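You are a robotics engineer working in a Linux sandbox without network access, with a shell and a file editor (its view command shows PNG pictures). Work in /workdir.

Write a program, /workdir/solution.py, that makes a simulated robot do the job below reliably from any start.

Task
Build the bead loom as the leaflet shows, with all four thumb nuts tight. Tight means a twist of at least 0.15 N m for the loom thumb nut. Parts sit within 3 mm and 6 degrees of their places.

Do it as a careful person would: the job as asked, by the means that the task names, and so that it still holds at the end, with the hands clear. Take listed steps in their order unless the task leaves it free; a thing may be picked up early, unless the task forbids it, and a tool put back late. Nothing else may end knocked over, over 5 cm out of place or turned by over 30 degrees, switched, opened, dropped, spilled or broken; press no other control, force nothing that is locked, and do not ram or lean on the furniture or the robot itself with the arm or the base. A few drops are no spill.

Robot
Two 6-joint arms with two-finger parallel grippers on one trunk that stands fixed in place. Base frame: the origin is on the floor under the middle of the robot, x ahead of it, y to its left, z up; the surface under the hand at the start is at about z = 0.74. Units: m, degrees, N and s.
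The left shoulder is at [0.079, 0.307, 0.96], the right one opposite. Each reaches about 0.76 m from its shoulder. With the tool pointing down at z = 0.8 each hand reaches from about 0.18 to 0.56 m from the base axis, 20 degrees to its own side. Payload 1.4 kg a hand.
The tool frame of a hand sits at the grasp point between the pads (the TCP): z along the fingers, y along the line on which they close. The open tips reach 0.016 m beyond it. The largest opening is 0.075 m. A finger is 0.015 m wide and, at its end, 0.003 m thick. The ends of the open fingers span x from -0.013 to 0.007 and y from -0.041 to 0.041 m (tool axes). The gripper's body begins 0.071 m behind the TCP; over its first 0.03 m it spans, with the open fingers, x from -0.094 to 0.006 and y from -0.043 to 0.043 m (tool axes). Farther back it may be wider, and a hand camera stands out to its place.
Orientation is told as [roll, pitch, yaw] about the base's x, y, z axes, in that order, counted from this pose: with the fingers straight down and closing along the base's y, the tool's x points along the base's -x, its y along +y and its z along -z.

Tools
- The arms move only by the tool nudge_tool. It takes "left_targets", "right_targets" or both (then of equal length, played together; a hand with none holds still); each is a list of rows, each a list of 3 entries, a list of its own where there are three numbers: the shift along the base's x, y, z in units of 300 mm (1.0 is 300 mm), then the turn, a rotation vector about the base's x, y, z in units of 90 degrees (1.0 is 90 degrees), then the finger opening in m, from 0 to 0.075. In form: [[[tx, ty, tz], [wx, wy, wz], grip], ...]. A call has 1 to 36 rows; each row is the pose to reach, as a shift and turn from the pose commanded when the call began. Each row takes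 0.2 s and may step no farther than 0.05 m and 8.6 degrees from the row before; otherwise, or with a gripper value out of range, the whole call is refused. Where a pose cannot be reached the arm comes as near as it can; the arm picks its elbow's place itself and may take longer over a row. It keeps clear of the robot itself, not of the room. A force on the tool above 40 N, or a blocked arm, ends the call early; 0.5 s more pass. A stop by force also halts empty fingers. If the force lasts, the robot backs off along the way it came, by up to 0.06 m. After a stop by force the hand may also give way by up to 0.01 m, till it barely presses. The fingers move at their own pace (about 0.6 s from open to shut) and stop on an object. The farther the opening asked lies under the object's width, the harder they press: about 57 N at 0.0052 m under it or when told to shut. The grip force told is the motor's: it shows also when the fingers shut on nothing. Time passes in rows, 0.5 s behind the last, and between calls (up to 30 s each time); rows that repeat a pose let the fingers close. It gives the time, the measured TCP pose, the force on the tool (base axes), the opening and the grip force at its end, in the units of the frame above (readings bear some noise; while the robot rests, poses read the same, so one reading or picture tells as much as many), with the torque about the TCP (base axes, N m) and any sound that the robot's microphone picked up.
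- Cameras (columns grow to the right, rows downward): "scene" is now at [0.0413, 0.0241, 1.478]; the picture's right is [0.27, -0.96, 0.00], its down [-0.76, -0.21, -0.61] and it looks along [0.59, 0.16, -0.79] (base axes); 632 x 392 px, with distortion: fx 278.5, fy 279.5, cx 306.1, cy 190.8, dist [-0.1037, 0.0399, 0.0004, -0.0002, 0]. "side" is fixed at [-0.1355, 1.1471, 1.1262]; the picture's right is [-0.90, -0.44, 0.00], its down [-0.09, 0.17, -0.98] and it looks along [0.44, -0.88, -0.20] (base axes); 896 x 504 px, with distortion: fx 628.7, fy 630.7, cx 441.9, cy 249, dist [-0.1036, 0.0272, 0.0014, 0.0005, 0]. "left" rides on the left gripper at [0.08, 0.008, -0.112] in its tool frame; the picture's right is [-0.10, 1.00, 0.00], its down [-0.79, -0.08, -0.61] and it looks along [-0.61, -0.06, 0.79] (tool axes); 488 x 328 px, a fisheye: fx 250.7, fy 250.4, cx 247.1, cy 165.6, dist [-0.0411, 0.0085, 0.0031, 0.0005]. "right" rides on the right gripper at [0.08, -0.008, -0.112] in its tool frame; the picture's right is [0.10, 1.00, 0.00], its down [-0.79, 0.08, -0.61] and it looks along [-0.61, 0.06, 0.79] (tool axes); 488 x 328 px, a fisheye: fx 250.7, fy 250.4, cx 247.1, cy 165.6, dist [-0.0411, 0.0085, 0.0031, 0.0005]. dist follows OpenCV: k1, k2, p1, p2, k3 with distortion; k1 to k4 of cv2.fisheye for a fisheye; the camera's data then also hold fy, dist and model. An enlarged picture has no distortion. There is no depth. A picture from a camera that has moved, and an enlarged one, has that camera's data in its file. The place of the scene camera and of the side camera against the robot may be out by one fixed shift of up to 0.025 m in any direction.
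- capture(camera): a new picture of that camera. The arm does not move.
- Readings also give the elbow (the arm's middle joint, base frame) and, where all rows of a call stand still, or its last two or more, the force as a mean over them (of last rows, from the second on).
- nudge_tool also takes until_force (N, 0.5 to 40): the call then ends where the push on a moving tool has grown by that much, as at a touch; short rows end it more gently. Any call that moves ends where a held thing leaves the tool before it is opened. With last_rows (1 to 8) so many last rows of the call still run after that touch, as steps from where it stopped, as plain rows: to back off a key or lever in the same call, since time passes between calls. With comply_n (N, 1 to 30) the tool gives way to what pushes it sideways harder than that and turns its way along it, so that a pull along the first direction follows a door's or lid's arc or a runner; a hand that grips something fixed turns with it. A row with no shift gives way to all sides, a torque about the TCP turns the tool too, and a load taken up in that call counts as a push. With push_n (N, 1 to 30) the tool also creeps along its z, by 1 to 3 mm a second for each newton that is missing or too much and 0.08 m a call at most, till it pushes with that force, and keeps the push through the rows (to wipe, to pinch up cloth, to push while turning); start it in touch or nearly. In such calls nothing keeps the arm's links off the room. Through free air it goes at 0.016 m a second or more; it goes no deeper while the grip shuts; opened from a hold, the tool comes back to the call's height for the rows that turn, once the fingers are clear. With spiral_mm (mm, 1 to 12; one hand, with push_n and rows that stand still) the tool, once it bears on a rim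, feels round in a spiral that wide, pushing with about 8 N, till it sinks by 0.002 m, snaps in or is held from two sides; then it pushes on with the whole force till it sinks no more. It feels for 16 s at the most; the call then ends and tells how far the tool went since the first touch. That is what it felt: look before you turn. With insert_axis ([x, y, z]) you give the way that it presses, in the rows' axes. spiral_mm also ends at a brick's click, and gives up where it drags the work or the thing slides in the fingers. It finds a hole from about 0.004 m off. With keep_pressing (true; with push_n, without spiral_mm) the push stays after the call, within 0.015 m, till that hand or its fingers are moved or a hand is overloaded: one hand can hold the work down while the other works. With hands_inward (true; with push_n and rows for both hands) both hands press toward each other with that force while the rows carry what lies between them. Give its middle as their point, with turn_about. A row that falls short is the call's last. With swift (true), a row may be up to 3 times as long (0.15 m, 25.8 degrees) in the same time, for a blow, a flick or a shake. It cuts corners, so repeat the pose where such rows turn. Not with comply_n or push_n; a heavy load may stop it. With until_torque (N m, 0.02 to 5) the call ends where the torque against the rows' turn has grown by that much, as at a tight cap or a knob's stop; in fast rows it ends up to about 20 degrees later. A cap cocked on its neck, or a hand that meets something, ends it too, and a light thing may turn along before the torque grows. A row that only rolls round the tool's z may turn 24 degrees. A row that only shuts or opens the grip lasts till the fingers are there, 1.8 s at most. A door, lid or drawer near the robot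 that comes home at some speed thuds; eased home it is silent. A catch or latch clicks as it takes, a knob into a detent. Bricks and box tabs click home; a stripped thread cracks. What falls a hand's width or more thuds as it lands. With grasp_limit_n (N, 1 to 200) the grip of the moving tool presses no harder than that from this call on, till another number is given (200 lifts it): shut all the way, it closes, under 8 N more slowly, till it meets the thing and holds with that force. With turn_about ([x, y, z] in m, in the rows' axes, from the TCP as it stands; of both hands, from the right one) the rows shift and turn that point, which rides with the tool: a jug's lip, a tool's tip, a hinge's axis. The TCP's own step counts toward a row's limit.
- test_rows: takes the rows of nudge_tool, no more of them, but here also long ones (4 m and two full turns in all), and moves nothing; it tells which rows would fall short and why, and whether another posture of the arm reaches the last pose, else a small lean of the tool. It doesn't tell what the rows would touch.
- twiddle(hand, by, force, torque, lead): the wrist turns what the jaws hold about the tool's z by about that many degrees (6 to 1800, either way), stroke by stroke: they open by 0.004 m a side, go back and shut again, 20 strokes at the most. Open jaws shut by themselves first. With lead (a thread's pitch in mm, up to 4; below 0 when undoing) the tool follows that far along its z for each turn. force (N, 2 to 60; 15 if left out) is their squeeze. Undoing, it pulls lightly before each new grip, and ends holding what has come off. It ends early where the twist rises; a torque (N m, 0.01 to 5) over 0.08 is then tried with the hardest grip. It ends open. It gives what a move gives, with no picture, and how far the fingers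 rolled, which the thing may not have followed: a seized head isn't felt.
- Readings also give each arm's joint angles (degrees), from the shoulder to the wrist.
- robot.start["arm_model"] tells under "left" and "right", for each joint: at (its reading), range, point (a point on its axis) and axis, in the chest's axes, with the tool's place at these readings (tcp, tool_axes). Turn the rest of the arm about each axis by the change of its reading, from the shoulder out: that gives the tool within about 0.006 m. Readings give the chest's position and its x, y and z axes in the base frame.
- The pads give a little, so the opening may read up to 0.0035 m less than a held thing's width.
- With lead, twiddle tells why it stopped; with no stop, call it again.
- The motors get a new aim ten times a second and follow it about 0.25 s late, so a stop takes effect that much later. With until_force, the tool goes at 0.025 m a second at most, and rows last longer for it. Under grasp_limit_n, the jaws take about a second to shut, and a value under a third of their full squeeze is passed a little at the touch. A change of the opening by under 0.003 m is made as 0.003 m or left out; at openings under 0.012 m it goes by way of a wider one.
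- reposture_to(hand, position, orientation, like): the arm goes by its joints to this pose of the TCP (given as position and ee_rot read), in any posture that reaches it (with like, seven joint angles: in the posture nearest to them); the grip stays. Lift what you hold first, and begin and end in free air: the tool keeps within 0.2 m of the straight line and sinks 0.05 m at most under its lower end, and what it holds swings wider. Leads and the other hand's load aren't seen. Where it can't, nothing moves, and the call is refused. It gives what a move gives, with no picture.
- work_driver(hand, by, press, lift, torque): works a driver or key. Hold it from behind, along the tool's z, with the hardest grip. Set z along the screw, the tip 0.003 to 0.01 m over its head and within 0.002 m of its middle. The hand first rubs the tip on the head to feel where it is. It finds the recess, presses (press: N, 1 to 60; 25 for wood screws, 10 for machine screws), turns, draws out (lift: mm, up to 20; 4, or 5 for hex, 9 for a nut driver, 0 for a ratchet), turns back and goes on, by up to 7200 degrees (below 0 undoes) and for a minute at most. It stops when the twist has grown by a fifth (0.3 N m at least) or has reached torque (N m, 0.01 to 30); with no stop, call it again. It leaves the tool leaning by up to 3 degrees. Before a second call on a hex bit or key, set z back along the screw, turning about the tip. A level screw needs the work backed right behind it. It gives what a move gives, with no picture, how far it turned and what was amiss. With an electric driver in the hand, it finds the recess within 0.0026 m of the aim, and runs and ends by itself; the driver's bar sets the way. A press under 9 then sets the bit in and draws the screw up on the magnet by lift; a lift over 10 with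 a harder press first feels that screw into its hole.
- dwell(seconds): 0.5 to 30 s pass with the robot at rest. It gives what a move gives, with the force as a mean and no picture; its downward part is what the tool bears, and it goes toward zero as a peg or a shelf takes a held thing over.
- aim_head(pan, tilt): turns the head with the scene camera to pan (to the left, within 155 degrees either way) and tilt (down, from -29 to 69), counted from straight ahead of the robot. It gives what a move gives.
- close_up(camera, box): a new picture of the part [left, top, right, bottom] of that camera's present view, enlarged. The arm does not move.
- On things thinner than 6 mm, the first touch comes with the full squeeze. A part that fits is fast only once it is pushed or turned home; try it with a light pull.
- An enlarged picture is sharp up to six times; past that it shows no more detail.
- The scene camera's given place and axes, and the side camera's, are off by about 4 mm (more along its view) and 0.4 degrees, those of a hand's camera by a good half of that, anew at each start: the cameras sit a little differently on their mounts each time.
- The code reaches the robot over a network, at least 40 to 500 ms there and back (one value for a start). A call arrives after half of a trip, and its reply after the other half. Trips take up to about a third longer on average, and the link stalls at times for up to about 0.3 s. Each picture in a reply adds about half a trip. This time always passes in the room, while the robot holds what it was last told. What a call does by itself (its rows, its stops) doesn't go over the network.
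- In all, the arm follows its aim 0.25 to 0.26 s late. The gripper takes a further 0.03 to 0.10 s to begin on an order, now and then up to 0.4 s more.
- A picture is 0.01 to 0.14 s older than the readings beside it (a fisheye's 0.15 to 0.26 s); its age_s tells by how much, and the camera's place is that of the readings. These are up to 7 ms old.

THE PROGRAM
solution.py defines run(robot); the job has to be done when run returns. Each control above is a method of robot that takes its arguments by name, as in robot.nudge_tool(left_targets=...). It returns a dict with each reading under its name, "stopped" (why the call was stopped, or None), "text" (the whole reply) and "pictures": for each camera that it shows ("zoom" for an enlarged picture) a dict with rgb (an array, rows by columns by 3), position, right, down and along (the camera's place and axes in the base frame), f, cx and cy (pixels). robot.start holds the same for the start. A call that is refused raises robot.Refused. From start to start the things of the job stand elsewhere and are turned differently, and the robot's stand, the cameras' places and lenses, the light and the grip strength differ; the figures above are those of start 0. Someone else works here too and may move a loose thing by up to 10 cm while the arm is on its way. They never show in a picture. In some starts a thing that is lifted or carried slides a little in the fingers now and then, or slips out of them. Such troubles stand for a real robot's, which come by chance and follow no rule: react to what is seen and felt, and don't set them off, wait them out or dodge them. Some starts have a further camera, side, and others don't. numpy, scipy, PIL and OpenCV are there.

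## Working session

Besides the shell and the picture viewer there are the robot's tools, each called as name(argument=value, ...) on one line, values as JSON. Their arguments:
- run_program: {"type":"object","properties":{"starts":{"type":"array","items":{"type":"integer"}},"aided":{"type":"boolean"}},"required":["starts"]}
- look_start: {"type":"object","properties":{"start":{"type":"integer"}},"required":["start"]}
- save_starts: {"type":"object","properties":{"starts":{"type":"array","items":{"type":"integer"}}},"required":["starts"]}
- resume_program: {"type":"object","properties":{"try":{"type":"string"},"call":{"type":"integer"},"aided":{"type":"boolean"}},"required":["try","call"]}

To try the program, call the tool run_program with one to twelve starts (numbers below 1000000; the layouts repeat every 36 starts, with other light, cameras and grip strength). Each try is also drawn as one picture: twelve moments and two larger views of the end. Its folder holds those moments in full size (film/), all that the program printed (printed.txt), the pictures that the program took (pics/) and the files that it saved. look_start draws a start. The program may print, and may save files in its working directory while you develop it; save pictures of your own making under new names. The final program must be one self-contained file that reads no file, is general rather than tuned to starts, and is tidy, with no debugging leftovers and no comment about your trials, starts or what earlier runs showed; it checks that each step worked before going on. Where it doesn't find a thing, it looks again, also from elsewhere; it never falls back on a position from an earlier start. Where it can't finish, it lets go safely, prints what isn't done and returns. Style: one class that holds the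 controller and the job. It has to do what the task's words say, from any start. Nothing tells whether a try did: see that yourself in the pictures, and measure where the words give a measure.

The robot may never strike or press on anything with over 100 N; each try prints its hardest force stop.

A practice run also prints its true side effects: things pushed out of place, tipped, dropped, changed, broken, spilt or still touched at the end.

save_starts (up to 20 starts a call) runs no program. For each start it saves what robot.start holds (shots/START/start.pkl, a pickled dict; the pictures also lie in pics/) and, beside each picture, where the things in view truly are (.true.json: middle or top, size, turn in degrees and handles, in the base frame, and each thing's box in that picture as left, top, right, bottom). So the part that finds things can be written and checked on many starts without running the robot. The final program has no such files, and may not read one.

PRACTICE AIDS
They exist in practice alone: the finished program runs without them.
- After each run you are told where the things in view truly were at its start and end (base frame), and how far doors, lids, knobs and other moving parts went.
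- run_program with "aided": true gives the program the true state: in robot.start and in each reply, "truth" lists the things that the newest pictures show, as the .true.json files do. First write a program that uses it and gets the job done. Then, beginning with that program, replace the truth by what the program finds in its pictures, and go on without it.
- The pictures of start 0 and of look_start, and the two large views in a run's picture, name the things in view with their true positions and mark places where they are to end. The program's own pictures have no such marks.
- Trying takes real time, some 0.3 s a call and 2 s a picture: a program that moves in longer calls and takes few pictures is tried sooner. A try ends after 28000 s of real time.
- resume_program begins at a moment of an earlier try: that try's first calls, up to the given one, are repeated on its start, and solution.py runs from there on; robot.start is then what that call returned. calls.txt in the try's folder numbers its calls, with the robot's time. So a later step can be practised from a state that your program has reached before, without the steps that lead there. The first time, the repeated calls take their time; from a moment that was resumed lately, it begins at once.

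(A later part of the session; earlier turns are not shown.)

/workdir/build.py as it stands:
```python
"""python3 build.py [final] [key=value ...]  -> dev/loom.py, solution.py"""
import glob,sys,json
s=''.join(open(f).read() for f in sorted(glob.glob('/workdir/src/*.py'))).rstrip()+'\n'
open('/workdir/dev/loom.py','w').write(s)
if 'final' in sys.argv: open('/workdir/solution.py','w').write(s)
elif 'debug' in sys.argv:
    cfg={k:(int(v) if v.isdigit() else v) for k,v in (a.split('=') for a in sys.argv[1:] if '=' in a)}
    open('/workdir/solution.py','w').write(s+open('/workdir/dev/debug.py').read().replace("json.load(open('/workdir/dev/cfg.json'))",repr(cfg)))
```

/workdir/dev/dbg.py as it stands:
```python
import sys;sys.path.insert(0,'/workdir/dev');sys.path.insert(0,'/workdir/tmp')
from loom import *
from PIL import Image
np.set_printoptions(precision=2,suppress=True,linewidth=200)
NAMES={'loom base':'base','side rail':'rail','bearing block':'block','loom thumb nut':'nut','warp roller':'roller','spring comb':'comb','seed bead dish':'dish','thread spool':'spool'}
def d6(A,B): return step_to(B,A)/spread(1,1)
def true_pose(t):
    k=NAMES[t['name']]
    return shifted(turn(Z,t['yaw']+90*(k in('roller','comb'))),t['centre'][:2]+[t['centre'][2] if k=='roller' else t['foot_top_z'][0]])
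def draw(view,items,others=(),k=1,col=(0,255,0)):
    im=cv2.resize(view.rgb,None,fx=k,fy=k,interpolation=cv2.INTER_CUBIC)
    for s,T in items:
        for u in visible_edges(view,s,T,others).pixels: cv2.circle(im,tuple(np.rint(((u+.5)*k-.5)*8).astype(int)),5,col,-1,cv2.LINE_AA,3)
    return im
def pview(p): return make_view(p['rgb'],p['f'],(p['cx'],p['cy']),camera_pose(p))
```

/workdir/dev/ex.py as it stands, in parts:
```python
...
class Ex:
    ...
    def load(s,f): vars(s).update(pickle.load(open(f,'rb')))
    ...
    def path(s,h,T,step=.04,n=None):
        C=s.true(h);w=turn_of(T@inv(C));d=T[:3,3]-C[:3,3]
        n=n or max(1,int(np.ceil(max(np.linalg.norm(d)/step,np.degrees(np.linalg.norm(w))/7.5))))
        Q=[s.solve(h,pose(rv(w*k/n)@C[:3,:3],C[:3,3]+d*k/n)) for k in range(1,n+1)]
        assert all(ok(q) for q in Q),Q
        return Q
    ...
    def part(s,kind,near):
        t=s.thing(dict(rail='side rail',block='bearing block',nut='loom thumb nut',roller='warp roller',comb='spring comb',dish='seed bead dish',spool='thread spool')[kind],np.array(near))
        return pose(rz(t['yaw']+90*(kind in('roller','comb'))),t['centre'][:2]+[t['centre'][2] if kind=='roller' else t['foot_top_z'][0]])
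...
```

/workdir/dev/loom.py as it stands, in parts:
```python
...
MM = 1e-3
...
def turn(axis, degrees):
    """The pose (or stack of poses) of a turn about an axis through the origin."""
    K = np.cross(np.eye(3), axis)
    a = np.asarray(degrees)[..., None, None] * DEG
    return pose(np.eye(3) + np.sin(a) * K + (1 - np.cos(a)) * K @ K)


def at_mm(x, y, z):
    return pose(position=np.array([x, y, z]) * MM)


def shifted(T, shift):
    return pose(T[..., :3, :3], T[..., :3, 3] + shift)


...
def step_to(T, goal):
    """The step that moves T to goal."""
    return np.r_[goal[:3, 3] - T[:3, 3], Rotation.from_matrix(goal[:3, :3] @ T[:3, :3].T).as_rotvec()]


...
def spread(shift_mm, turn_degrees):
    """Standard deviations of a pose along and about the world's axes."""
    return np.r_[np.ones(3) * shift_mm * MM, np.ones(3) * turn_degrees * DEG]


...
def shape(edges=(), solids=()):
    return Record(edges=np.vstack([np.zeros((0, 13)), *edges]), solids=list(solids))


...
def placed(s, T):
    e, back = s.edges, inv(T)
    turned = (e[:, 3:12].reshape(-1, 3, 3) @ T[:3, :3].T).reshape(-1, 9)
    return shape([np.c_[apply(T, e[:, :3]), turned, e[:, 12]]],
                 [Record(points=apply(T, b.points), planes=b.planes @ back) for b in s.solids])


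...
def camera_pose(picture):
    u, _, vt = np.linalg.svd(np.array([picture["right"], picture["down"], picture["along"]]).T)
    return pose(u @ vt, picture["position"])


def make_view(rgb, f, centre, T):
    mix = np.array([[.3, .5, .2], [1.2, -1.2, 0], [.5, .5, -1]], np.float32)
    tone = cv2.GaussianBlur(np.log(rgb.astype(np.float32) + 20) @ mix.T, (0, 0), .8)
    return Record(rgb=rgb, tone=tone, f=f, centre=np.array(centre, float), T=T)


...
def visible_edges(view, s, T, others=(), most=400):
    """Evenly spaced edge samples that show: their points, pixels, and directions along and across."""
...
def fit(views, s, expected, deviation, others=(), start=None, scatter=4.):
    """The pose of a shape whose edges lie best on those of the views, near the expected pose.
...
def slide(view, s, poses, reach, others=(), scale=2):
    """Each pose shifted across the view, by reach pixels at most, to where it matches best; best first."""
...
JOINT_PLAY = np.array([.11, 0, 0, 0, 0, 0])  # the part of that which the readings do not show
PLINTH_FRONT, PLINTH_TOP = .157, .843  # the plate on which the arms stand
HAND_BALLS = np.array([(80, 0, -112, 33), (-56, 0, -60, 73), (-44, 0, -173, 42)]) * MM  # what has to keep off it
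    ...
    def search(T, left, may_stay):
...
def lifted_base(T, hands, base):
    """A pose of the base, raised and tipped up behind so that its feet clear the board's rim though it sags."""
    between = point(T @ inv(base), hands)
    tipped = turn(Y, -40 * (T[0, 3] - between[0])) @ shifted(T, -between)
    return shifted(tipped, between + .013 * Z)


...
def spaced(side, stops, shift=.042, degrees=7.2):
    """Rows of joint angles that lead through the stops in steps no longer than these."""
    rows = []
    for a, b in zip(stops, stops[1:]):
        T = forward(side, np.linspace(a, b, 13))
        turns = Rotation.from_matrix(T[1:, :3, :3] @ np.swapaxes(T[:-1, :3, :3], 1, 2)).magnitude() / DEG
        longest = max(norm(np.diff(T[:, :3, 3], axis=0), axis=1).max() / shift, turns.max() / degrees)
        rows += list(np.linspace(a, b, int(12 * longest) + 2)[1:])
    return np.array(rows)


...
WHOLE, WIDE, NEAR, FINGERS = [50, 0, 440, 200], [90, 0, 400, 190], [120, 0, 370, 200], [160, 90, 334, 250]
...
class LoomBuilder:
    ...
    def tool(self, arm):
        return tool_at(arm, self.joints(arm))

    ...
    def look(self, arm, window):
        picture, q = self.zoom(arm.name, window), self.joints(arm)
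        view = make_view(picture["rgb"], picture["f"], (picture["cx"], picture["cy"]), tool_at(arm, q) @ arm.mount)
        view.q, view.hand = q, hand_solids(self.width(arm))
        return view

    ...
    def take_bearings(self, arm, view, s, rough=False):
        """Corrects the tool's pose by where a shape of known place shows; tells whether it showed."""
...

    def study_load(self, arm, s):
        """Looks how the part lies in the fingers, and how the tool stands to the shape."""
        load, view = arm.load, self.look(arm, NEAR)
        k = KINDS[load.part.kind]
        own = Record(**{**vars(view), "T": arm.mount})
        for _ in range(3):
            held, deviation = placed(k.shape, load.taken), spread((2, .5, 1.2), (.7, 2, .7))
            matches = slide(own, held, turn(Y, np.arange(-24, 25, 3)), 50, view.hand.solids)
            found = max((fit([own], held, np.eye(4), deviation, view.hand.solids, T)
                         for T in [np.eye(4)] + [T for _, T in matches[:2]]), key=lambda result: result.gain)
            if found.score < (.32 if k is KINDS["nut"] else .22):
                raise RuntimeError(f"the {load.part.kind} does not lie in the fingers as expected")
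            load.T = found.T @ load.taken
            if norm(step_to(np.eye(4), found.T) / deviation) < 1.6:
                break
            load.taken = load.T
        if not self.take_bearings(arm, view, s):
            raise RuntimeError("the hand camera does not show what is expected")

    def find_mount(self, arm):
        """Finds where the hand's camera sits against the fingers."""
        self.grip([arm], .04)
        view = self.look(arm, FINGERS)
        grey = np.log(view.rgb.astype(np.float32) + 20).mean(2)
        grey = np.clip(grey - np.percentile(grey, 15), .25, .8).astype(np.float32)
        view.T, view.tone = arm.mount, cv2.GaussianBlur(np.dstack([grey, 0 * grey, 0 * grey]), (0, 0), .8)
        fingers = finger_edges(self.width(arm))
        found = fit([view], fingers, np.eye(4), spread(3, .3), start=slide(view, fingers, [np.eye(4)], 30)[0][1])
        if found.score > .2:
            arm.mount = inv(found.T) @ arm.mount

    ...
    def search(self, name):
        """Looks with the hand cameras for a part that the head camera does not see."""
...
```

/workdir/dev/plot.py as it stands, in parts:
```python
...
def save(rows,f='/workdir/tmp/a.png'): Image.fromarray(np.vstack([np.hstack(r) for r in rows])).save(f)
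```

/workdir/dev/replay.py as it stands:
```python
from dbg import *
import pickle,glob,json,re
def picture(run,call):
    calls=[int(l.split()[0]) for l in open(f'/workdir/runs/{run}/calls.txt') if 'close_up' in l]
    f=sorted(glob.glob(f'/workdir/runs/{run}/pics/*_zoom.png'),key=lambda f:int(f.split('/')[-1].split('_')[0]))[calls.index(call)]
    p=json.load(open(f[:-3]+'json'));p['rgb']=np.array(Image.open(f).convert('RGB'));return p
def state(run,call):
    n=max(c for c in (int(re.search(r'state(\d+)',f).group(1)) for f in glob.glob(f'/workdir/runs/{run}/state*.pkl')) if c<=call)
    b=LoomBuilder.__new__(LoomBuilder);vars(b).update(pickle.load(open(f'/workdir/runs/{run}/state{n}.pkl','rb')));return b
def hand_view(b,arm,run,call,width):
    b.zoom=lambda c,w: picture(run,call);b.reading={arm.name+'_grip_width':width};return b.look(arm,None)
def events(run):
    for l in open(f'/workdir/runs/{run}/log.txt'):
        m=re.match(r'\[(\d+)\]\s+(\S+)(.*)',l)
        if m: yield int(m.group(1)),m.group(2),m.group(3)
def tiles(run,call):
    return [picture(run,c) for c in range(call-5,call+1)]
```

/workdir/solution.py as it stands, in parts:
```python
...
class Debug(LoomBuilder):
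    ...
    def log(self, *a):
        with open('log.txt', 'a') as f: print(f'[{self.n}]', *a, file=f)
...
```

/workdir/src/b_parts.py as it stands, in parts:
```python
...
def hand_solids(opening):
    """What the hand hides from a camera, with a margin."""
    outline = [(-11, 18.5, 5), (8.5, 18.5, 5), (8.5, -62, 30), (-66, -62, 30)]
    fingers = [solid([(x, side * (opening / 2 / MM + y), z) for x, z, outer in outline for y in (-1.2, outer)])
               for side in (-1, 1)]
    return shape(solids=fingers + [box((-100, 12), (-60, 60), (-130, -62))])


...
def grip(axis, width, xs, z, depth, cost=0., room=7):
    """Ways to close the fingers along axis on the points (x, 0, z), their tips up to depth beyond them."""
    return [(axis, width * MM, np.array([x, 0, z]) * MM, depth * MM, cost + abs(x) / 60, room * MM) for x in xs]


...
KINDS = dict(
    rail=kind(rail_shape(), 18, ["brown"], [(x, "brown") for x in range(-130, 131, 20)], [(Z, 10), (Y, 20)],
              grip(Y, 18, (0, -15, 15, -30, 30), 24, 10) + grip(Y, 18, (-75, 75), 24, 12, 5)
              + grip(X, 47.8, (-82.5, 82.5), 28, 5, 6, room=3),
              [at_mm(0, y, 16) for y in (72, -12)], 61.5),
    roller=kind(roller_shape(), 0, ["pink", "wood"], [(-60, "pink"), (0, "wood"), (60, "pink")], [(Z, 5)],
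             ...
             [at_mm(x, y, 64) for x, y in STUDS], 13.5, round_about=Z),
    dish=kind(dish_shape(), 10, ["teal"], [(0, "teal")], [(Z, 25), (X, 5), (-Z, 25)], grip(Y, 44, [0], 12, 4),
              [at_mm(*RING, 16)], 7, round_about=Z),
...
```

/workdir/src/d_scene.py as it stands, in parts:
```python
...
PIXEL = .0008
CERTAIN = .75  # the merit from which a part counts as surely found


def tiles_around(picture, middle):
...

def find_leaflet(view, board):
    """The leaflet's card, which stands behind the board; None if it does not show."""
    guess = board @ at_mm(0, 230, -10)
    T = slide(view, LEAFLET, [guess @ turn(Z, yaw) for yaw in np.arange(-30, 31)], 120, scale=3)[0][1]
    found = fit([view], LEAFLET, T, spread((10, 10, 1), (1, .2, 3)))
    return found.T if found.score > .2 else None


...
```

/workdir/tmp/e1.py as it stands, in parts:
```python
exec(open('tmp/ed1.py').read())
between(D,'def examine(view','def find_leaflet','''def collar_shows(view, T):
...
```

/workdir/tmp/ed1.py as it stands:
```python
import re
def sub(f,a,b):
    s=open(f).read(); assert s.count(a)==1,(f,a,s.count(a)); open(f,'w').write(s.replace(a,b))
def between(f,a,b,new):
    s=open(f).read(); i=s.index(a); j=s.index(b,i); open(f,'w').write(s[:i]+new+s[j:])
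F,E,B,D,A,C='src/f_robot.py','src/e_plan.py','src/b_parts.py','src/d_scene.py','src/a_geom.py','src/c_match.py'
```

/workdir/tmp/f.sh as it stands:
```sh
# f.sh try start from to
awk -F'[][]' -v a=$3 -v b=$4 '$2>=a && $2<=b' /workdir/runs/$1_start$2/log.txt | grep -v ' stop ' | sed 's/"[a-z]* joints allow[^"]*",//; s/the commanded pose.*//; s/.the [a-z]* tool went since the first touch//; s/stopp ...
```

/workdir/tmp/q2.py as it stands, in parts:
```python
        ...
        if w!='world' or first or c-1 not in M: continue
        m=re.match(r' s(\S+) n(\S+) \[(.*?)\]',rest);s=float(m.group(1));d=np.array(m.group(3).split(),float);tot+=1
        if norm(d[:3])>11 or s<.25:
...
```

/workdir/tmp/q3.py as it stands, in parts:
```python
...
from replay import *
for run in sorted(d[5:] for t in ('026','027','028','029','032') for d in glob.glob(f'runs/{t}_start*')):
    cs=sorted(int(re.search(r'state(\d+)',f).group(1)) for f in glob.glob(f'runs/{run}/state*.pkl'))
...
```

View /workdir/tmp/o.png

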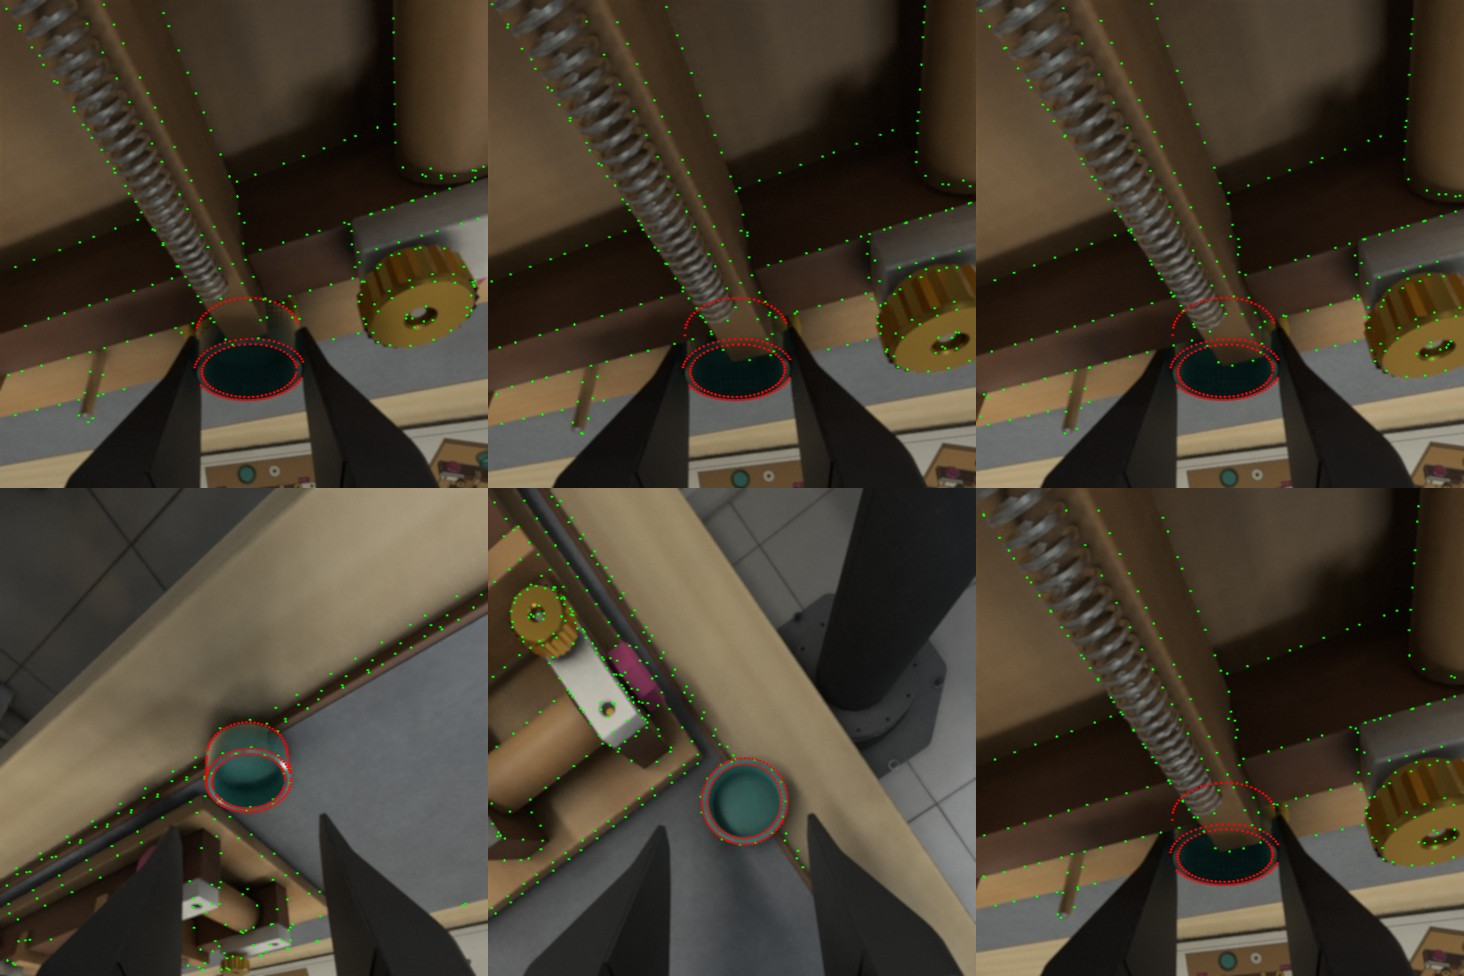

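```bash
cd /workdir; export OMP_NUM_THREADS=1 OPENBLAS_NUM_THREADS=1; bash tmp/f.sh 032 45 120 262 150 | grep -v settle | head -90;  cat > tmp/q4.py <<'EOF'
import sys;sys.path.insert(0,'dev')
from replay import *
run=sys.argv[1];cs=[int(c) for c in sys.argv[2:]]
ims=[np.array(Image.open(f'runs/{run}/v{c:04d}.jpg')) for c in cs];ims+=[0*ims[0]]*(-len(ims)%3)
Image.fromarray(np.vstack([np.hstack(ims[i:i+3]) for i in range(0,len(ims),3)])).save('tmp/o.png')
EOF
```

```text
[120] SURVEY t 299 16 base [428.5 -0.2 749.7] [-0.1 -0. -90.6] gone [] new []
[120] CARRY rail [501. 231.2 750.1] -> 0 left cost 0.5 tilt 20 grasp [-3.6 0. 29.6] q [-8. 39. 99. 17. 3. 8.] [-32. 60. 54. 49. -17. -56.]
[122] world s0.54 n290 [0.7 0.2 -1.8 0.2 -0.1 0.1]
[122] near s0.60 n206 [0.3 -0. -0.3 0.1 -0.1 0. ]
[124] feel 1.4 [-0.7 0.9 1.5 -0. 0. 0.1] [-0.4, -0.3, -0.2]
[125] shut [0.0173]
[128] held s0.54 n162 [0.3 0. -0.5 0. 0.2 -0. ]
[128] world s0.58 n200 [0.2 -4.5 1.8 -0.3 0.2 -0.2]
[130] held s0.54 n162 [0.3 0. -0.5 0. 0.2 -0. ]
[130] world s0.58 n201 [3.5 -0.4 4.6 -0.5 -0.8 0.1]
[132] dip 0 in -2.6 [0.8 -0. ] [2.3, -1.2, 1.2]
[134] feel -0.3 [-3.8 1. -0.3 0.4 0.5 0.1] [2.1, -0.3, 2.6]
[135] held s0.43 n164 [0.9 0. -0.7 0. -0.1 -0. ]
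[135] world s0.54 n173 [-3.4 2.1 -3.5 0.1 0.3 0. ]
[144] SURVEY t 347 16 base [429.3 -0.4 749.7] [0.7 -0.1 -90.7] gone [] new []
[144] CARRY rail [503.6 -193.5 750.1] -> 1 right cost 0.1 tilt 10 grasp [-2.6 0. 30.1] q [14. 57. 66. 50. -3. -14.] [41. 58. 59. 58. 7. 48.]
[146] world s0.56 n299 [-0.2 0.4 -0.6 -0.1 0.2 0.1]
[146] near s0.60 n218 [0.5 -0. -0.6 -0.5 -0.4 0. ]
[149] feel 1.1 [1.7 -0.6 1.1 -0.1 -0. -0.3] [-1.8, 0.2, -0.2]
[151] shut [0.0173]
[154] held s0.31 n138 [0.8 0.2 0.3 0.1 -2.8 -0.1]
[154] world s0.52 n281 [-0.8 1.9 2.2 0.2 0.3 0.3]
[156] held s0.30 n135 [1.3 0.3 -0. 0.1 -2.2 -0.1]
[156] world s0.54 n279 [-0.5 0.6 -0.3 -0.1 -0.1 0.1]
[161] dip 0 ON 15.0 [0.4 -2.4] [-0.6, -2.1, 17.7]
[165] dip 1 ON 8.2 [0.7 2.4] [-0.9, -0.8, 19.8]
[169] dip 2 ON 3.1 [2.1 6. ] [-1.1, -0.5, 15.7]
[173] dip 3 ON 0.5 [2.1 7.9] [0.1, 2.3, 13.7]
[176] held s0.31 n167 [1.1 -1.2 1.9 0.5 0.5 0.1] s0.33 n167 [0.9 -0.2 1. 0.1 -0.6 0.1]
[176] world s0.54 n290 [1.2 -3.2 -0.8 -0.4 0.2 -0.3]
[179] dip 4 ON -2.0 [-0.4 5.5] [-0.4, 0.0, 7.6]
[183] dip 5 ON -1.7 [-2. -4.2] [1.7, 3.1, 8.2]
[187] dip 6 ON -1.4 [-3.8 -2.7] [-0.1, 0.3, 3.2]
[191] dip 7 ON -1.1 [-4.7 -7. ] [1.2, 2.5, 3.3]
[194] held s0.33 n169 [0.8 -0.2 1. 0.1 -1.4 -0.2]
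[194] world s0.52 n268 [0.5 1.1 1. 0.5 -0.1 -0. ]
[197] dip 8 ON -1.0 [2.6 0.6] [1.3, 1.4, -0.2]
[201] dip 9 ON -1.2 [-2.3 1.7] [-0.2, -0.5, -0.7]
[205] dip 10 ON -1.5 [1.6 -2.5] [2.3, 3.1, 1.6]
[209] dip 11 ON -1.7 [2.1 5.1] [1.7, 1.5, 1.2]
[212] held s0.35 n172 [0.6 -0.1 1. 0. -0.8 -0.2]
[212] world s0.53 n283 [0.2 0.4 -0.1 0. 0. -0. ]
[215] dip 12 ON -0.7 [-3.2 -2.4] [1.4, 0.3, 1.0]
[219] dip 13 ON -1.6 [4.1 -0.1] [0.0, -0.8, 0.7]
[223] dip 14 ON -0.7 [-3. 4.8] [2.0, 1.0, 0.2]
[227] dip 15 ON -1.7 [-1.1 -3.4] [1.0, 1.2, 1.6]
[228] SETBACK RuntimeError('the rail does not go into its place')
[233] feel 18.3 [-0.1 0.2 18.3 -0.4 0.1 0. ] [2.3, 0.7, -0.3]
[242] SURVEY t 502 16 base [429.5 -0.5 749.8] [0.8 -0.1 -90.7] gone [] new []
[242] CARRY rail [503.6 -193.5 750.1] -> 1 right cost 1.1 tilt 10 grasp [-32.6 0. 30.1] q [15. 50. 79. 45. -3. -15.] [38. 53. 69. 54. 7. 51.]
[244] world s0.52 n280 [-0.4 -1.9 -2.1 0.1 -0.3 -0.1]
[244] near s0.59 n228 [-0.1 -0.2 0.2 -0.3 0.1 -0. ]
[247] feel 0.0 [0.5 -0.5 0. 0. -0.1 -0.2] [-0.3, 0.3, 0.6]
[248] shut [0.0173]
[251] held s0.55 n156 [-0. -0.3 -0.3 -0.2 -0.3 -0.4]
[251] world s0.52 n271 [0.2 1. 0.6 0.2 0.2 0.1]
[253] held s0.55 n156 [-0. -0.3 -0.4 -0.1 -0.3 -0.4]
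[253] world s0.52 n253 [-0. -0. 0.5 -0.1 0. 0. ]
[255] dip 0 in -2.9 [-0.1 0.2] [-0.9, -1.6, -0.9]
[256] feel 3.2 [-0.3 0.3 3.2 0. 0. -0. ] [0.0, -0.8, 0.8]
[257] held s0.46 n156 [0.1 -0.3 -0.5 -0.1 -0.3 -0.3]
[257] world s0.55 n268 [0. -0.2 -0.3 -0. 0.1 -0.1]
```

```bash
cd /workdir; export OMP_NUM_THREADS=1 OPENBLAS_NUM_THREADS=1; python3 tmp/q4.py 032_start45 154 156 176 194 212 251; grep -n -i "slid\|slip" runs/032_start45/calls.txt | head -3
```

```text
(no output)
```

View /workdir/tmp/o.png

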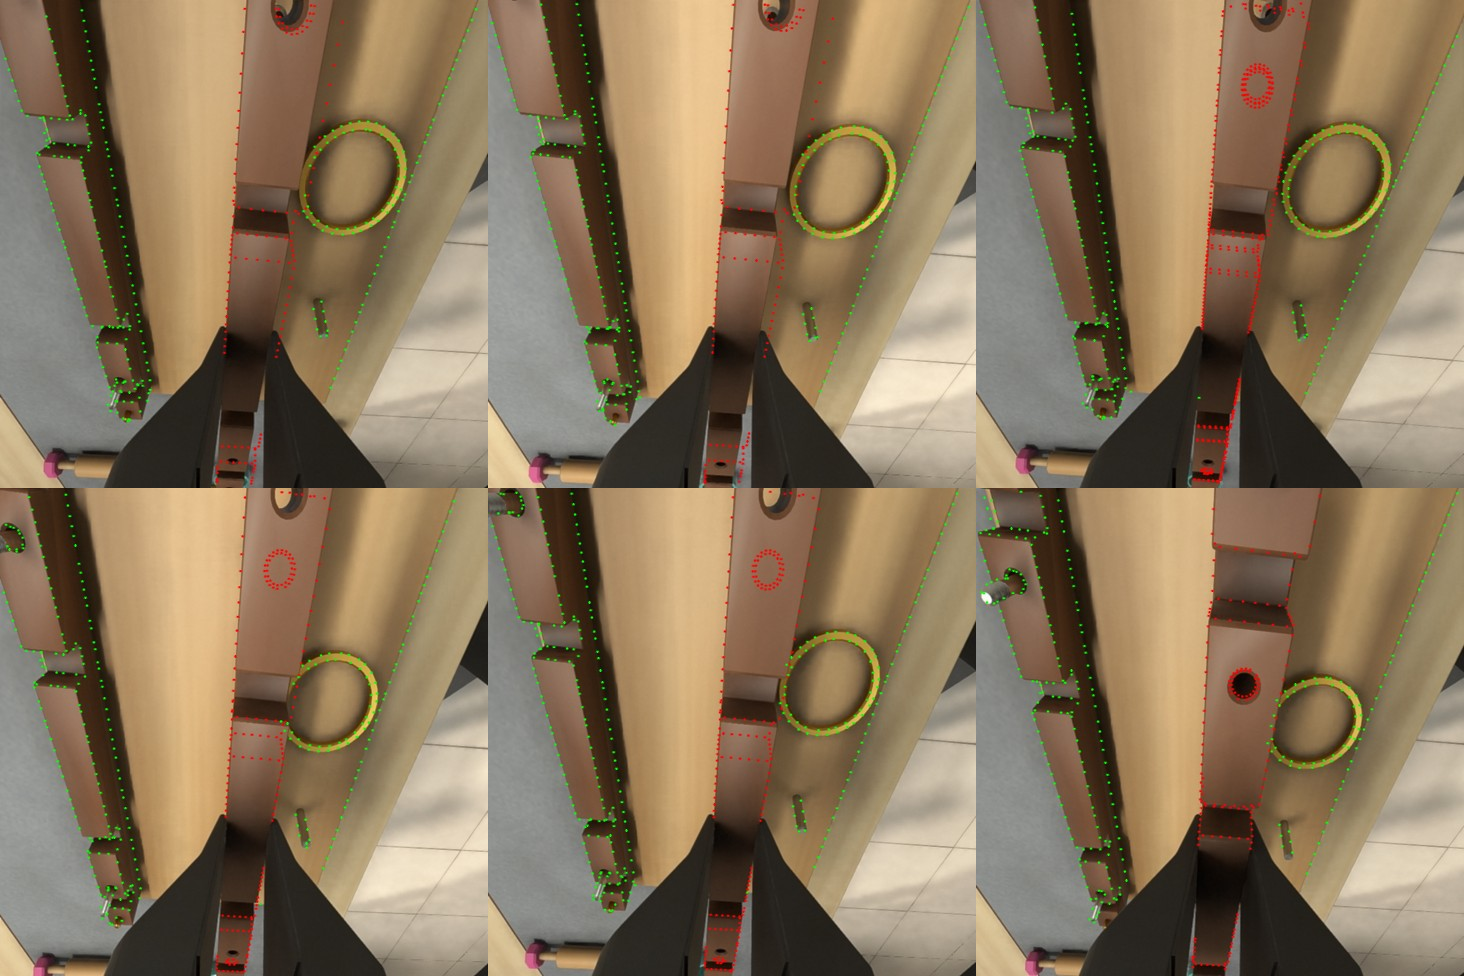

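```bash
cd /workdir; export OMP_NUM_THREADS=1 OPENBLAS_NUM_THREADS=1; cat > tmp/q5.py <<'EOF'
import sys;sys.path.insert(0,'dev')
from replay import *
import collections
S=collections.defaultdict(list)
for run in sorted(d[5:] for t in ('026','027','028','029','032') for d in glob.glob(f'runs/{t}_start*')):
    if not glob.glob(f'runs/{run}/log.txt'): continue
    for c,w,rest in events(run):
        if w=='CARRY': kind=rest.split()[0];first=True;carry=rest
        if w=='held' and first:
            first=False
            F=re.findall(r's(\S+) n(\S+) \[(.*?)\]',rest)
            if not F: continue
            s=float(F[-1][0]);d=sum(np.array(f[2].split(),float) for f in F)
            S[kind].append(s)
            if s<.36 or norm(d[[0,2]])>6 or abs(d[4])>5: print(run[1:].replace('_start','/'),c,kind,s,F[-1][1],d.round(1))
for k,v in S.items(): print(k,len(v),np.percentile(v,[2,10,50,90]))
EOF
python3 tmp/q5.py | cut -c1-160
```

```text
29/15 149 rail 0.23 156 [ 0.4 -0.2  0.6 -0.4 -0.9 -0.4]
29/15 341 block 0.35 114 [-1.   0.   0.2  0.   2.4 -0.1]
32/23 167 roller 0.46 181 [-8.3 -0.3  4.7  0.1  0.3  0.1]
32/23 190 roller 0.44 193 [-5.2 -0.3  3.7  0.  -0.2 -0.1]
32/45 154 rail 0.31 138 [ 0.8  0.2  0.3  0.1 -2.8 -0.1]
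32/45 302 roller 0.18 212 [ 0.8 -0.3 -0.2 -0.2  0.2 -0.5]
32/50 334 block 0.32 58 [-0.3  0.  -0.1  0.  -1.5  0.1]
spool 36 [0.44 0.45 0.5  0.52]
dish 29 [0.42 0.48 0.51 0.56]
rail 44 [0.3  0.48 0.51 0.54]
roller 47 [0.38 0.42 0.45 0.47]
comb 42 [0.39 0.41 0.46 0.49]
block 85 [0.38 0.42 0.54 0.58]
nut 97 [0.39 0.43 0.5  0.57]
```

```bash
cd /workdir; export OMP_NUM_THREADS=1 OPENBLAS_NUM_THREADS=1; cat > tmp/q6.py <<'EOF'
import sys;sys.path.insert(0,'dev')
from replay import *
out=[]
for name,c in (('029_start15',149),('029_start15',341),('032_start45',154),('032_start45',302),('032_start50',334),('032_start23',167),('032_start45',251),('032_start25',339)):
    ev=[e for e in events(name) if e[0]<=c]
    carry=[e for e in ev if e[1]=='CARRY'][-1][2];w=float(re.search(r'\[(.*?)\]',[e for e in ev if e[1]=='shut'][-1][2]).group(1))
    b=state(name,c);arm=b.arms[' right ' in carry];kind=carry.split()[0];k=KINDS[kind]
    g=np.array(re.search(r'grasp \[(.*?)\]',carry).group(1).split(),float)/1000
    i=norm(k.grasps.tools[:,:3,3]-g,axis=1).argmin()
    p=picture(name,c)
    out.append(Record(name=f'{name}:{c}',kind=kind,taken=inv(k.grasps.tools[i]),mount=arm.mount,w=w,p=p));print(name,c,kind,g,norm(k.grasps.tools[i,:3,3]-g)*1000,w)
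pickle.dump(out,open('tmp/slid.pkl','wb'))
EOF
python3 tmp/q6.py
cat > tmp/q7.py <<'EOF'
import sys;sys.path.insert(0,'dev')
from replay import *
import time
ims=[]
for D in pickle.load(open('tmp/slid.pkl','rb')):
    k=KINDS[D.kind];p=D.p;own=make_view(p['rgb'],p['f'],(p['cx'],p['cy']),D.mount);hand=hand_solids(D.w).solids
    held,deviation=placed(k.shape,D.taken),spread((2,.5,1.2),(.7,2,.7))
    matches=slide(own,held,turn(Y,np.arange(-24,25,3)),50,hand)
    f=max((fit([own],held,np.eye(4),deviation,hand,T) for T in [np.eye(4)]+[T for _,T in matches[:2]]),key=lambda r:r.gain)
    t=time.time()
    trials=[at_mm(x,0,z)@turn(Y,a) for x in range(-24,25,8) for z in range(-4,21,4) for a in range(-20,21,5)]
    m=slide(own,held,trials,16,hand)
    G=sorted((fit([own],held,T*1,deviation,hand) for _,T in m[:4]),key=lambda r:-r.score)
    print(D.name,D.kind,f'{f.score:.2f}',(step_to(np.eye(4),f.T)/spread(1,1)).round(1),'|',*[f'{g.score:.2f} {g.count:.0f} {(step_to(np.eye(4),g.T)/spread(1,1)).round(1)}' for g in G[:2]],round(time.time()-t,1),'gravity?')
    im=p['rgb'].copy()
    for u in visible_edges(own,held,G[0].T,hand).pixels: cv2.circle(im,tuple(int(v) for v in u),1,(255,0,0),-1)
    ims.append(cv2.resize(im,(366,366)))
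Image.fromarray(np.vstack([np.hstack(ims[:4]),np.hstack(ims[4:])])).save('tmp/o.png')
EOF
python3 tmp/q7.py | cut -c1-220
```

```text
029_start15 149 rail [-0.03  0.    0.03] 0.04120629562648649 0.0175
029_start15 341 block [ 0.   -0.01 -0.01] 0.017783706158369706 0.0529
032_start45 154 rail [-0.    0.    0.03] 0.04120629562648774 0.0173
032_start45 302 roller [ 0.  0. -0.] 0.05328065166021269 0.0248
032_start50 334 block [-0.03  0.    0.02] 0.06291745525751913 0.0173
032_start23 167 roller [ 0.01  0.   -0.01] 0.004788774756143595 0.0243
032_start45 251 rail [-0.03  0.    0.03] 0.04120629562648649 0.0173
032_start25 339 block [-0.02  0.    0.02] 0.014658702666527537 0.0171
029_start15:149 rail 0.23 [ 0.1 -0.1  0.3 -0.4 -0.5 -0.5] | 0.51 165 [ 3.  -0.4 15.1 -0.1 -0.5  0. ] 0.51 164 [ 3.  -0.4 14.9 -0.1 -0.9  0. ] 0.8 gravity?
029_start15:341 block 0.35 [-0.3  0.   0.4  0.   2.4 -0.1] | 0.36 114 [-0.5  0.   0.2  0.   4.7 -0.1] 0.36 119 [-1.8  0.6  2.3  0.2  4.4 -0.1] 0.4 gravity?
032_start45:154 rail 0.32 [ 1.4  0.3  0.2  0.1 -2.6 -0.1] | 0.56 165 [ 4.3 -0.1 19.9 -0.  -0.8  0.1] 0.55 163 [ 4.9 -0.2 18.4  0.1 -0.3  0.1] 0.8 gravity?
032_start45:302 roller 0.18 [ 2.4 -0.3  0.9 -0.2  0.5 -0.5] | 0.45 226 [ 6.8 -0.2 12.7  0.   0.8  0.1] 0.45 226 [ 6.3 -0.1 13.6  0.1  0.6  0. ] 0.8 gravity?
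032_start50:334 block 0.32 [-1.1  0.  -0.4  0.  -1.6  0.1] | 0.42 40 [-29.4   0.3  11.2   0.2  13.3  -0. ] 0.37 33 [-26.1  -2.8   6.3   0.   13.7   0. ] 0.4 gravity?
032_start23:167 roller 0.26 [-3.2 -0.1 -0.1  0.3  0.4  0.3] | 0.46 181 [-9.7 -0.2  6.5  0.   0.5  0.1] 0.45 182 [-9.3 -0.4  6.   0.1  0.8  0.2] 0.8 gravity?
032_start45:251 rail 0.55 [ 0.3 -0.3 -0.2 -0.2 -0.2 -0.4] | 0.54 155 [ 0.4 -0.4 -0.3 -0.2 -0.2 -0.3] 0.54 156 [ 0.1 -0.3  0.5 -0.1 -0.5 -0.3] 0.8 gravity?
032_start25:339 block 0.49 [-4.4 -0.2 -0.8  0.1  0.1  0.2] | 0.49 67 [-7.7 -0.6  3.9 -0.1 -0.7  0.1] 0.48 62 [-11.9  -0.5  11.    0.   -3.    0.3] 0.4 gravity?
```

View /workdir/tmp/o.png

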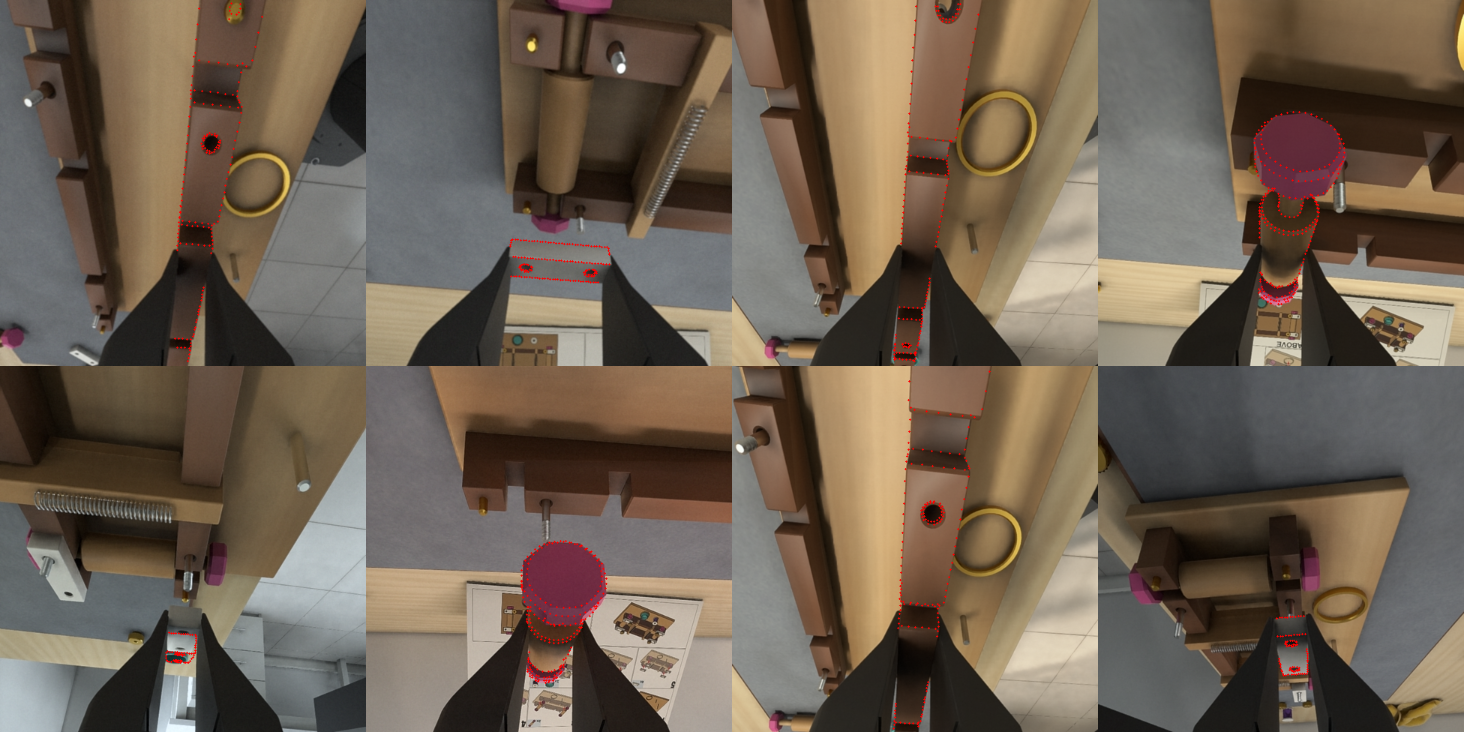

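```bash
cd /workdir; export OMP_NUM_THREADS=1 OPENBLAS_NUM_THREADS=1; cat > tmp/e2.py <<'EOF'
exec(open('tmp/ed1.py').read())
between(F,'    def study_load(self','    def find_mount','''    def study_load(self, arm, s):
        """Looks how the part lies in the fingers, and how the tool stands to the shape."""
        load, view = arm.load, self.look(arm, NEAR)
        k, own = KINDS[load.part.kind], Record(**{**vars(view), "T": arm.mount})
        for _ in range(3):
            found = fit_held(own, placed(k.shape, load.taken), -self.tool(arm)[2, :3])
            if found.score < (.32 if k is KINDS["nut"] else .22):
                raise RuntimeError(f"the {load.part.kind} does not lie in the fingers as expected")
            load.T = found.T @ load.taken
            if norm(step_to(np.eye(4), found.T) / IN_FINGERS) < 1.6:
                break
            load.taken = load.T
        if not (self.take_bearings(arm, view, s) or self.take_bearings(arm, self.look(arm, NEAR), s)):
            raise RuntimeError("the hand camera does not show what is expected")

''')
sub(D,'def find_leaflet(','''def fit_held(view, held, down):
    """How a held part has turned or slid down, from a view that is given in the tool's frame."""
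    fingers = view.hand.solids
    starts = [np.eye(4)] + [T for _, T in slide(view, held, turn(Y, np.arange(-24, 25, 3)), 50, fingers)[:2]]
    found = max((fit([view], held, np.eye(4), IN_FINGERS, fingers, T) for T in starts), key=lambda result: result.gain)
    if found.score < .4:
        trials = [shifted(turn(Y, lean), down * drop * MM) for drop in range(4, 29, 4) for lean in range(-10, 11, 5)]
        lower = fit([view], held, slide(view, held, trials, 16, fingers)[0][1], IN_FINGERS, fingers)
        if lower.score > found.score + .1 and lower.gain > found.gain:
            return lower
    return found


def find_leaflet(''')
sub(D,'CERTAIN = .75  # the merit from which a part counts as surely found\n','CERTAIN = .75  # the merit from which a part counts as surely found\nIN_FINGERS = spread((2, .5, 1.2), (.7, 2, .7))  # how far a held part usually is from where it was meant to be\n')
sub(B,'grip(Y, 44, [0], 12, 4)','grip(Y, 44, [0], 14.5, 4)')
sub(E,'''        rows += list(np.linspace(a, b, int(12 * longest) + 2)[1:])''','''        rows += list(np.linspace(a, b, int(max(12 * longest, abs(b - a)[2] / ELBOW_STEP)) + 2)[1:])''')
sub(E,'PLINTH_FRONT, PLINTH_TOP =','ELBOW_STEP = 6  # the most that the elbow is asked to turn in one row\nPLINTH_FRONT, PLINTH_TOP =')
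sub(E,'turn(Y, -40 * (T[0, 3]','turn(Y, -55 * (T[0, 3]')
sub(E,'between + .013 * Z','between + .017 * Z')
EOF
python3 tmp/e2.py; python3 build.py
cat > tmp/q7.py <<'EOF'
import sys;sys.path.insert(0,'dev')
from replay import *
for D in pickle.load(open('tmp/slid.pkl','rb')):
    k=KINDS[D.kind];p=D.p;own=make_view(p['rgb'],p['f'],(p['cx'],p['cy']),D.mount);own.hand=hand_solids(D.w)
    down=-(camera_pose(p)@inv(D.mount))[2,:3]
    g=fit_held(own,placed(k.shape,D.taken),down)
    print(D.name,D.kind,down.round(2),f'{g.score:.2f} {g.count:.0f} {(step_to(np.eye(4),g.T)/spread(1,1)).round(1)}')
k=KINDS['dish'];print(len(k.grasps.tools))
EOF
python3 tmp/q7.py;  bash tmp/f.sh 032 41 84 125 190 | grep -v settle; bash tmp/f.sh 032 20 298 345 190 | grep -v settle
```

```text
029_start15:149 rail [ 0.15 -0.02  0.99] 0.51 167 [ 2.6 -0.3 15.9 -0.  -0.6  0. ]
029_start15:341 block [0.24 0.03 0.97] 0.35 113 [-0.3  0.   0.4  0.   2.4 -0.1]
032_start45:154 rail [ 0.14 -0.03  0.99] 0.55 163 [ 4.9 -0.2 18.7  0.  -0.4  0. ]
032_start45:302 roller [0.47 0.04 0.88] 0.45 226 [ 6.7 -0.2 12.9  0.   0.8  0.1]
032_start50:334 block [0.52 0.01 0.85] 0.32 56 [-1.1  0.  -0.4  0.  -1.6  0.1]
032_start23:167 roller [0.66 0.   0.75] 0.26 186 [-3.2 -0.1 -0.1  0.3  0.4  0.3]
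032_start45:251 rail [ 0.14 -0.03  0.99] 0.55 155 [ 0.3 -0.3 -0.2 -0.2 -0.2 -0.4]
032_start25:339 block [ 0.49 -0.06  0.87] 0.49 55 [-4.4 -0.2 -0.8  0.1  0.1  0.2]
288
[87] feel -2.6 [-1.5 -1.5 -2.7 -0.1 0.1 -0.1] [-0.7, -0.1, -0.5]
[90] shut [0.0174]
[93] held s0.57 n156 [0.6 -0.1 0. 0.1 0.7 0.1]
[93] world s0.52 n219 [1.4 3.2 0.1 -1.3 -0.3 -0.1]
[97] feel 18.6 [6.5 -0.5 18.2 -0.1 -1.5 -0.3] [-1.2, 0.2, 0.1]
[97] SETBACK RuntimeError('the rail met something on its way down')
[104] feel 3.3 [22.8 6.8 1.6 1. -6.7 -0.9] [-0.4, 0.1, 1.8]
[113] SURVEY t 217 16 base [665. 95.3 747.8] [1. -0.2 92. ] gone [('rail', None)] new ['rail[588.9 -103.6 750.3]m0.99']
[113] BASE [665. 95.3 747.8]
[113] CARRY rail [588.9 -103.6 750.3] -> [560. -320. 740.] right cost 2.9 tilt 30 grasp [10.5 0. 28.9] q [20. 62. 58. 33. -12. -23.] [-5. 50. 86. 16. 1. -0.]
[115] world s0.54 n275 [0.5 -1.1 0.7 0.1 -0.2 -0.3]
[115] near s0.58 n187 [0.1 -0.3 -1. -0.5 0.1 -0.2]
[117] feel -0.3 [-1.6 -0.7 -0.3 -0.1 0.3 -0.1] [0.0, 0.4, 0.2]
[118] shut [0.0174]
[121] held s0.52 n142 [-0.5 -0.1 -1.1 0.2 0.5 0.2]
[121] world s0.52 n228 [1.8 3.2 -0.6 -1.1 -0.2 -0. ]

[305] SURVEY t 533 16 base [455.8 3.8 749.5] [-0.3 -0.1 -92.9] gone [] new []
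[305] CARRY block [197.2 369.4 749.1] -> [420. 438.7 741.9] left cost 6.6 tilt 35 grasp [0. 12.7 13.1] q [-0. 42. 124. 43. 14. -19.] [6. 39. 111. 20. 42. 82.]
[307] world s0.16 n85 [0.4 -3.3 -2.5 0.3 1.3 -0.6]
[307] SETBACK RuntimeError('the hand camera does not show what is expected')
[314] SURVEY t 549 16 base [455.8 3.8 749.5] [-0.3 -0.1 -92.9] gone [] new []
[314] CARRY block [197.2 369.4 749.1] -> [420. 438.7 741.9] left cost 8.1 tilt 35 grasp [0. 12.7 13.1] q [-0. 42. 124. 43. 14. -19.] [6. 39. 111. 20. 42. 82.]
[316] world s0.15 n93 [-1.1 1.1 2.8 0.4 1.2 -0.6]
[316] SETBACK RuntimeError('the hand camera does not show what is expected')
[323] SURVEY t 564 16 base [455.8 3.8 749.5] [-0.3 -0. -92.9] gone [] new []
[323] CARRY block [197.2 369.4 749.1] -> [420. 437.5 743.8] left cost 9.1 tilt 15 grasp [0. 14.4 8.3] q [5. 23. 142. 25. 7. -28.] [3. 41. 111. 21. 50. 86.]
[325] world s0.28 n139 [-2.3 -5.6 6.6 1.2 1.5 0.1]
[325] near s0.17 n96 [0. -0.1 -0. -0. 0. 0.5]
[325] SETBACK RuntimeError('the block does not lie as it was seen')
[332] SURVEY t 578 16 base [455.8 3.8 749.5] [-0.3 -0. -92.9] gone [] new []
[332] CARRY block [197.2 369.4 749.1] -> [418.4 434.2 749. ] left cost 10.0 tilt 10 grasp [17.3 -10.6 6. ] q [37. 21. 143. 21. -5. 29.] [13. 58. 70. 56. 5. -27.]
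[334] world s0.39 n155 [-5.7 -1.1 13.1 -0.3 1.5 -0.1]
[334] near s0.30 n50 [0.2 0.3 -0. 0.4 0. -1.4]
[334] SETBACK RuntimeError('the block does not lie as it was seen')
[341] SURVEY t 595 16 base [455.9 3.8 749.4] [-0.3 -0. -92.9] gone [('block', None)] new ['block[462.1 -292.4 750.1]m1.00']
[341] CARRY block [462.1 -292.4 750.1] -> 3 right cost 0.2 tilt 0 grasp [1.5 0. -8.5] q [2. 49. 84. 45. 2. 39.] [29. 46. 77. 56. 2. 54.]
[343] world s0.61 n252 [-0.7 -1.6 -1.3 0.2 -0.3 -0.1]
[343] near s0.65 n89 [0.1 0.1 -0.4 -0.1 0.2 -0.6]
```

```bash
cd /workdir; export OMP_NUM_THREADS=1 OPENBLAS_NUM_THREADS=1; bash tmp/f.sh 032 41 83 86 230 | grep CARRY;  grep -E '^\[(9[0-9]|10[0-5])\]' runs/032_start41/log.txt | grep stop | cut -c1-150; awk '$1>=90 && $1<=105' runs/032_start41/motion.txt | cut -c1-200; python3 -c "
from PIL import Image
Image.open('runs/032_start20/s0305.jpg').resize((1200,620)).save('tmp/o.png')"
```

```text
[95]   stop {'until_force': 7} stopped in row 6 (right hand): the force on the tool changed
[96]   stop {'until_force': 7} stopped in row 3 (right hand): the force on the tool changed
[97]   stop {'until_force': 7} stopped in row 4 (right hand): the force on the tool changed
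[100]   stop {'until_force': 6} stopped in row 5 (right hand): the force on the tool changed
[101]   stop {'until_force': 6} stopped in row 5 (right hand): the force on the tool changed
[102]   stop {'until_force': 6} stopped in row 4 (right hand): the force on the tool changed
90 -1 0 0 1 0 0 0 0 0 0 0.5607 -0.1306 0.7763 -1.4 -18.8 -3.8 -1.5 -0.3 1.1
91 -1 0 1 2 0.010466 0.001832 0.09507 -0.000133 -0.010854 -0.006039 0.5568 -0.1323 0.7933 -1.8 -18.1 -4.1 0.6 0.1 -1.4
92 -1 0 1 11 -0.031681 -0.698199 -0.044122 0.024263 0.012115 0.003481 0.5525 -0.3391 0.7969 0.8 -18.5 -4.8 1.3 -0.4 2.9
94 -1 0 1 2 0.004931 0.0145 -0.055 -0.01827 -0.00705 -0.001156 0.5556 -0.3361 0.7885 -1.0 -19.4 -4.2 -2.4 -0.1 3.9
95 -1 1 1 6 -0.004421 -0.003107 -0.066065 0.004222 0.002058 0.003457 0.5596 -0.3361 0.7831 -0.8 -20.3 -4.3 0.0 0.3 0.6
96 -1 1 1 5 -0.010526 0.002204 -0.078306 0.000274 0.004426 0.0 0.5608 -0.3366 0.7822 -0.8 -20.7 -4.4 0.4 -0.9 -0.1
97 -1 1 1 5 -0.010356 0.002142 -0.075834 0.000279 0.004426 0.0 0.5603 -0.336 0.7824 -0.8 -20.6 -4.4 -1.2 0.2 0.1
98 -1 0 1 3 0.003859 0.005596 0.114593 -0.000579 -0.00447 -0.000566 0.5543 -0.3356 0.8053 -0.8 -18.9 -4.4 -0.5 0.3 -1.4
99 -1 0 1 9 0.007255 0.674426 -0.065358 -0.006278 0.020099 0.000952 0.5634 -0.1333 0.7982 -1.7 -19.3 -3.8 -2.9 -1.3 -0.9
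100 -1 1 1 6 -0.009602 0.018017 -0.067949 0.002674 0.003993 -0.000598 0.5674 -0.1291 0.7956 -1.2 -20.4 -4.4 -2.8 -1.3 -0.9
101 -1 1 1 5 -0.011952 0.006705 -0.077319 -0.002729 0.003343 -0.000936 0.5757 -0.1262 0.7868 -0.7 -22.7 -5.0 1.3 0.5 -1.2
102 -1 1 1 4 -0.009329 0.004397 -0.051555 -0.002509 0.003426 -0.000947 0.5798 -0.1242 0.7823 -0.1 -24.1 -5.3 0.1 0.2 -0.7
103 -1 0 1 3 -0.008163 0.00367 -0.038337 -0.00189 0.003662 -0.000746 0.5824 -0.123 0.7796 0.3 -24.9 -5.5 0.3 0.7 1.3
104 -1 0 1 2 0.002975 0.001479 -0.009154 0.000631 -0.003936 -0.00043 0.5835 -0.1224 0.7784 0.2 -25.3 -5.5 -0.4 0.1 1.8
105 -1 0 0 1 0 0 0 0 0 0 0.5807 -0.1233 0.7746 -0.2 -24.6 -5.3 -0.8 -0.6 0.8
```

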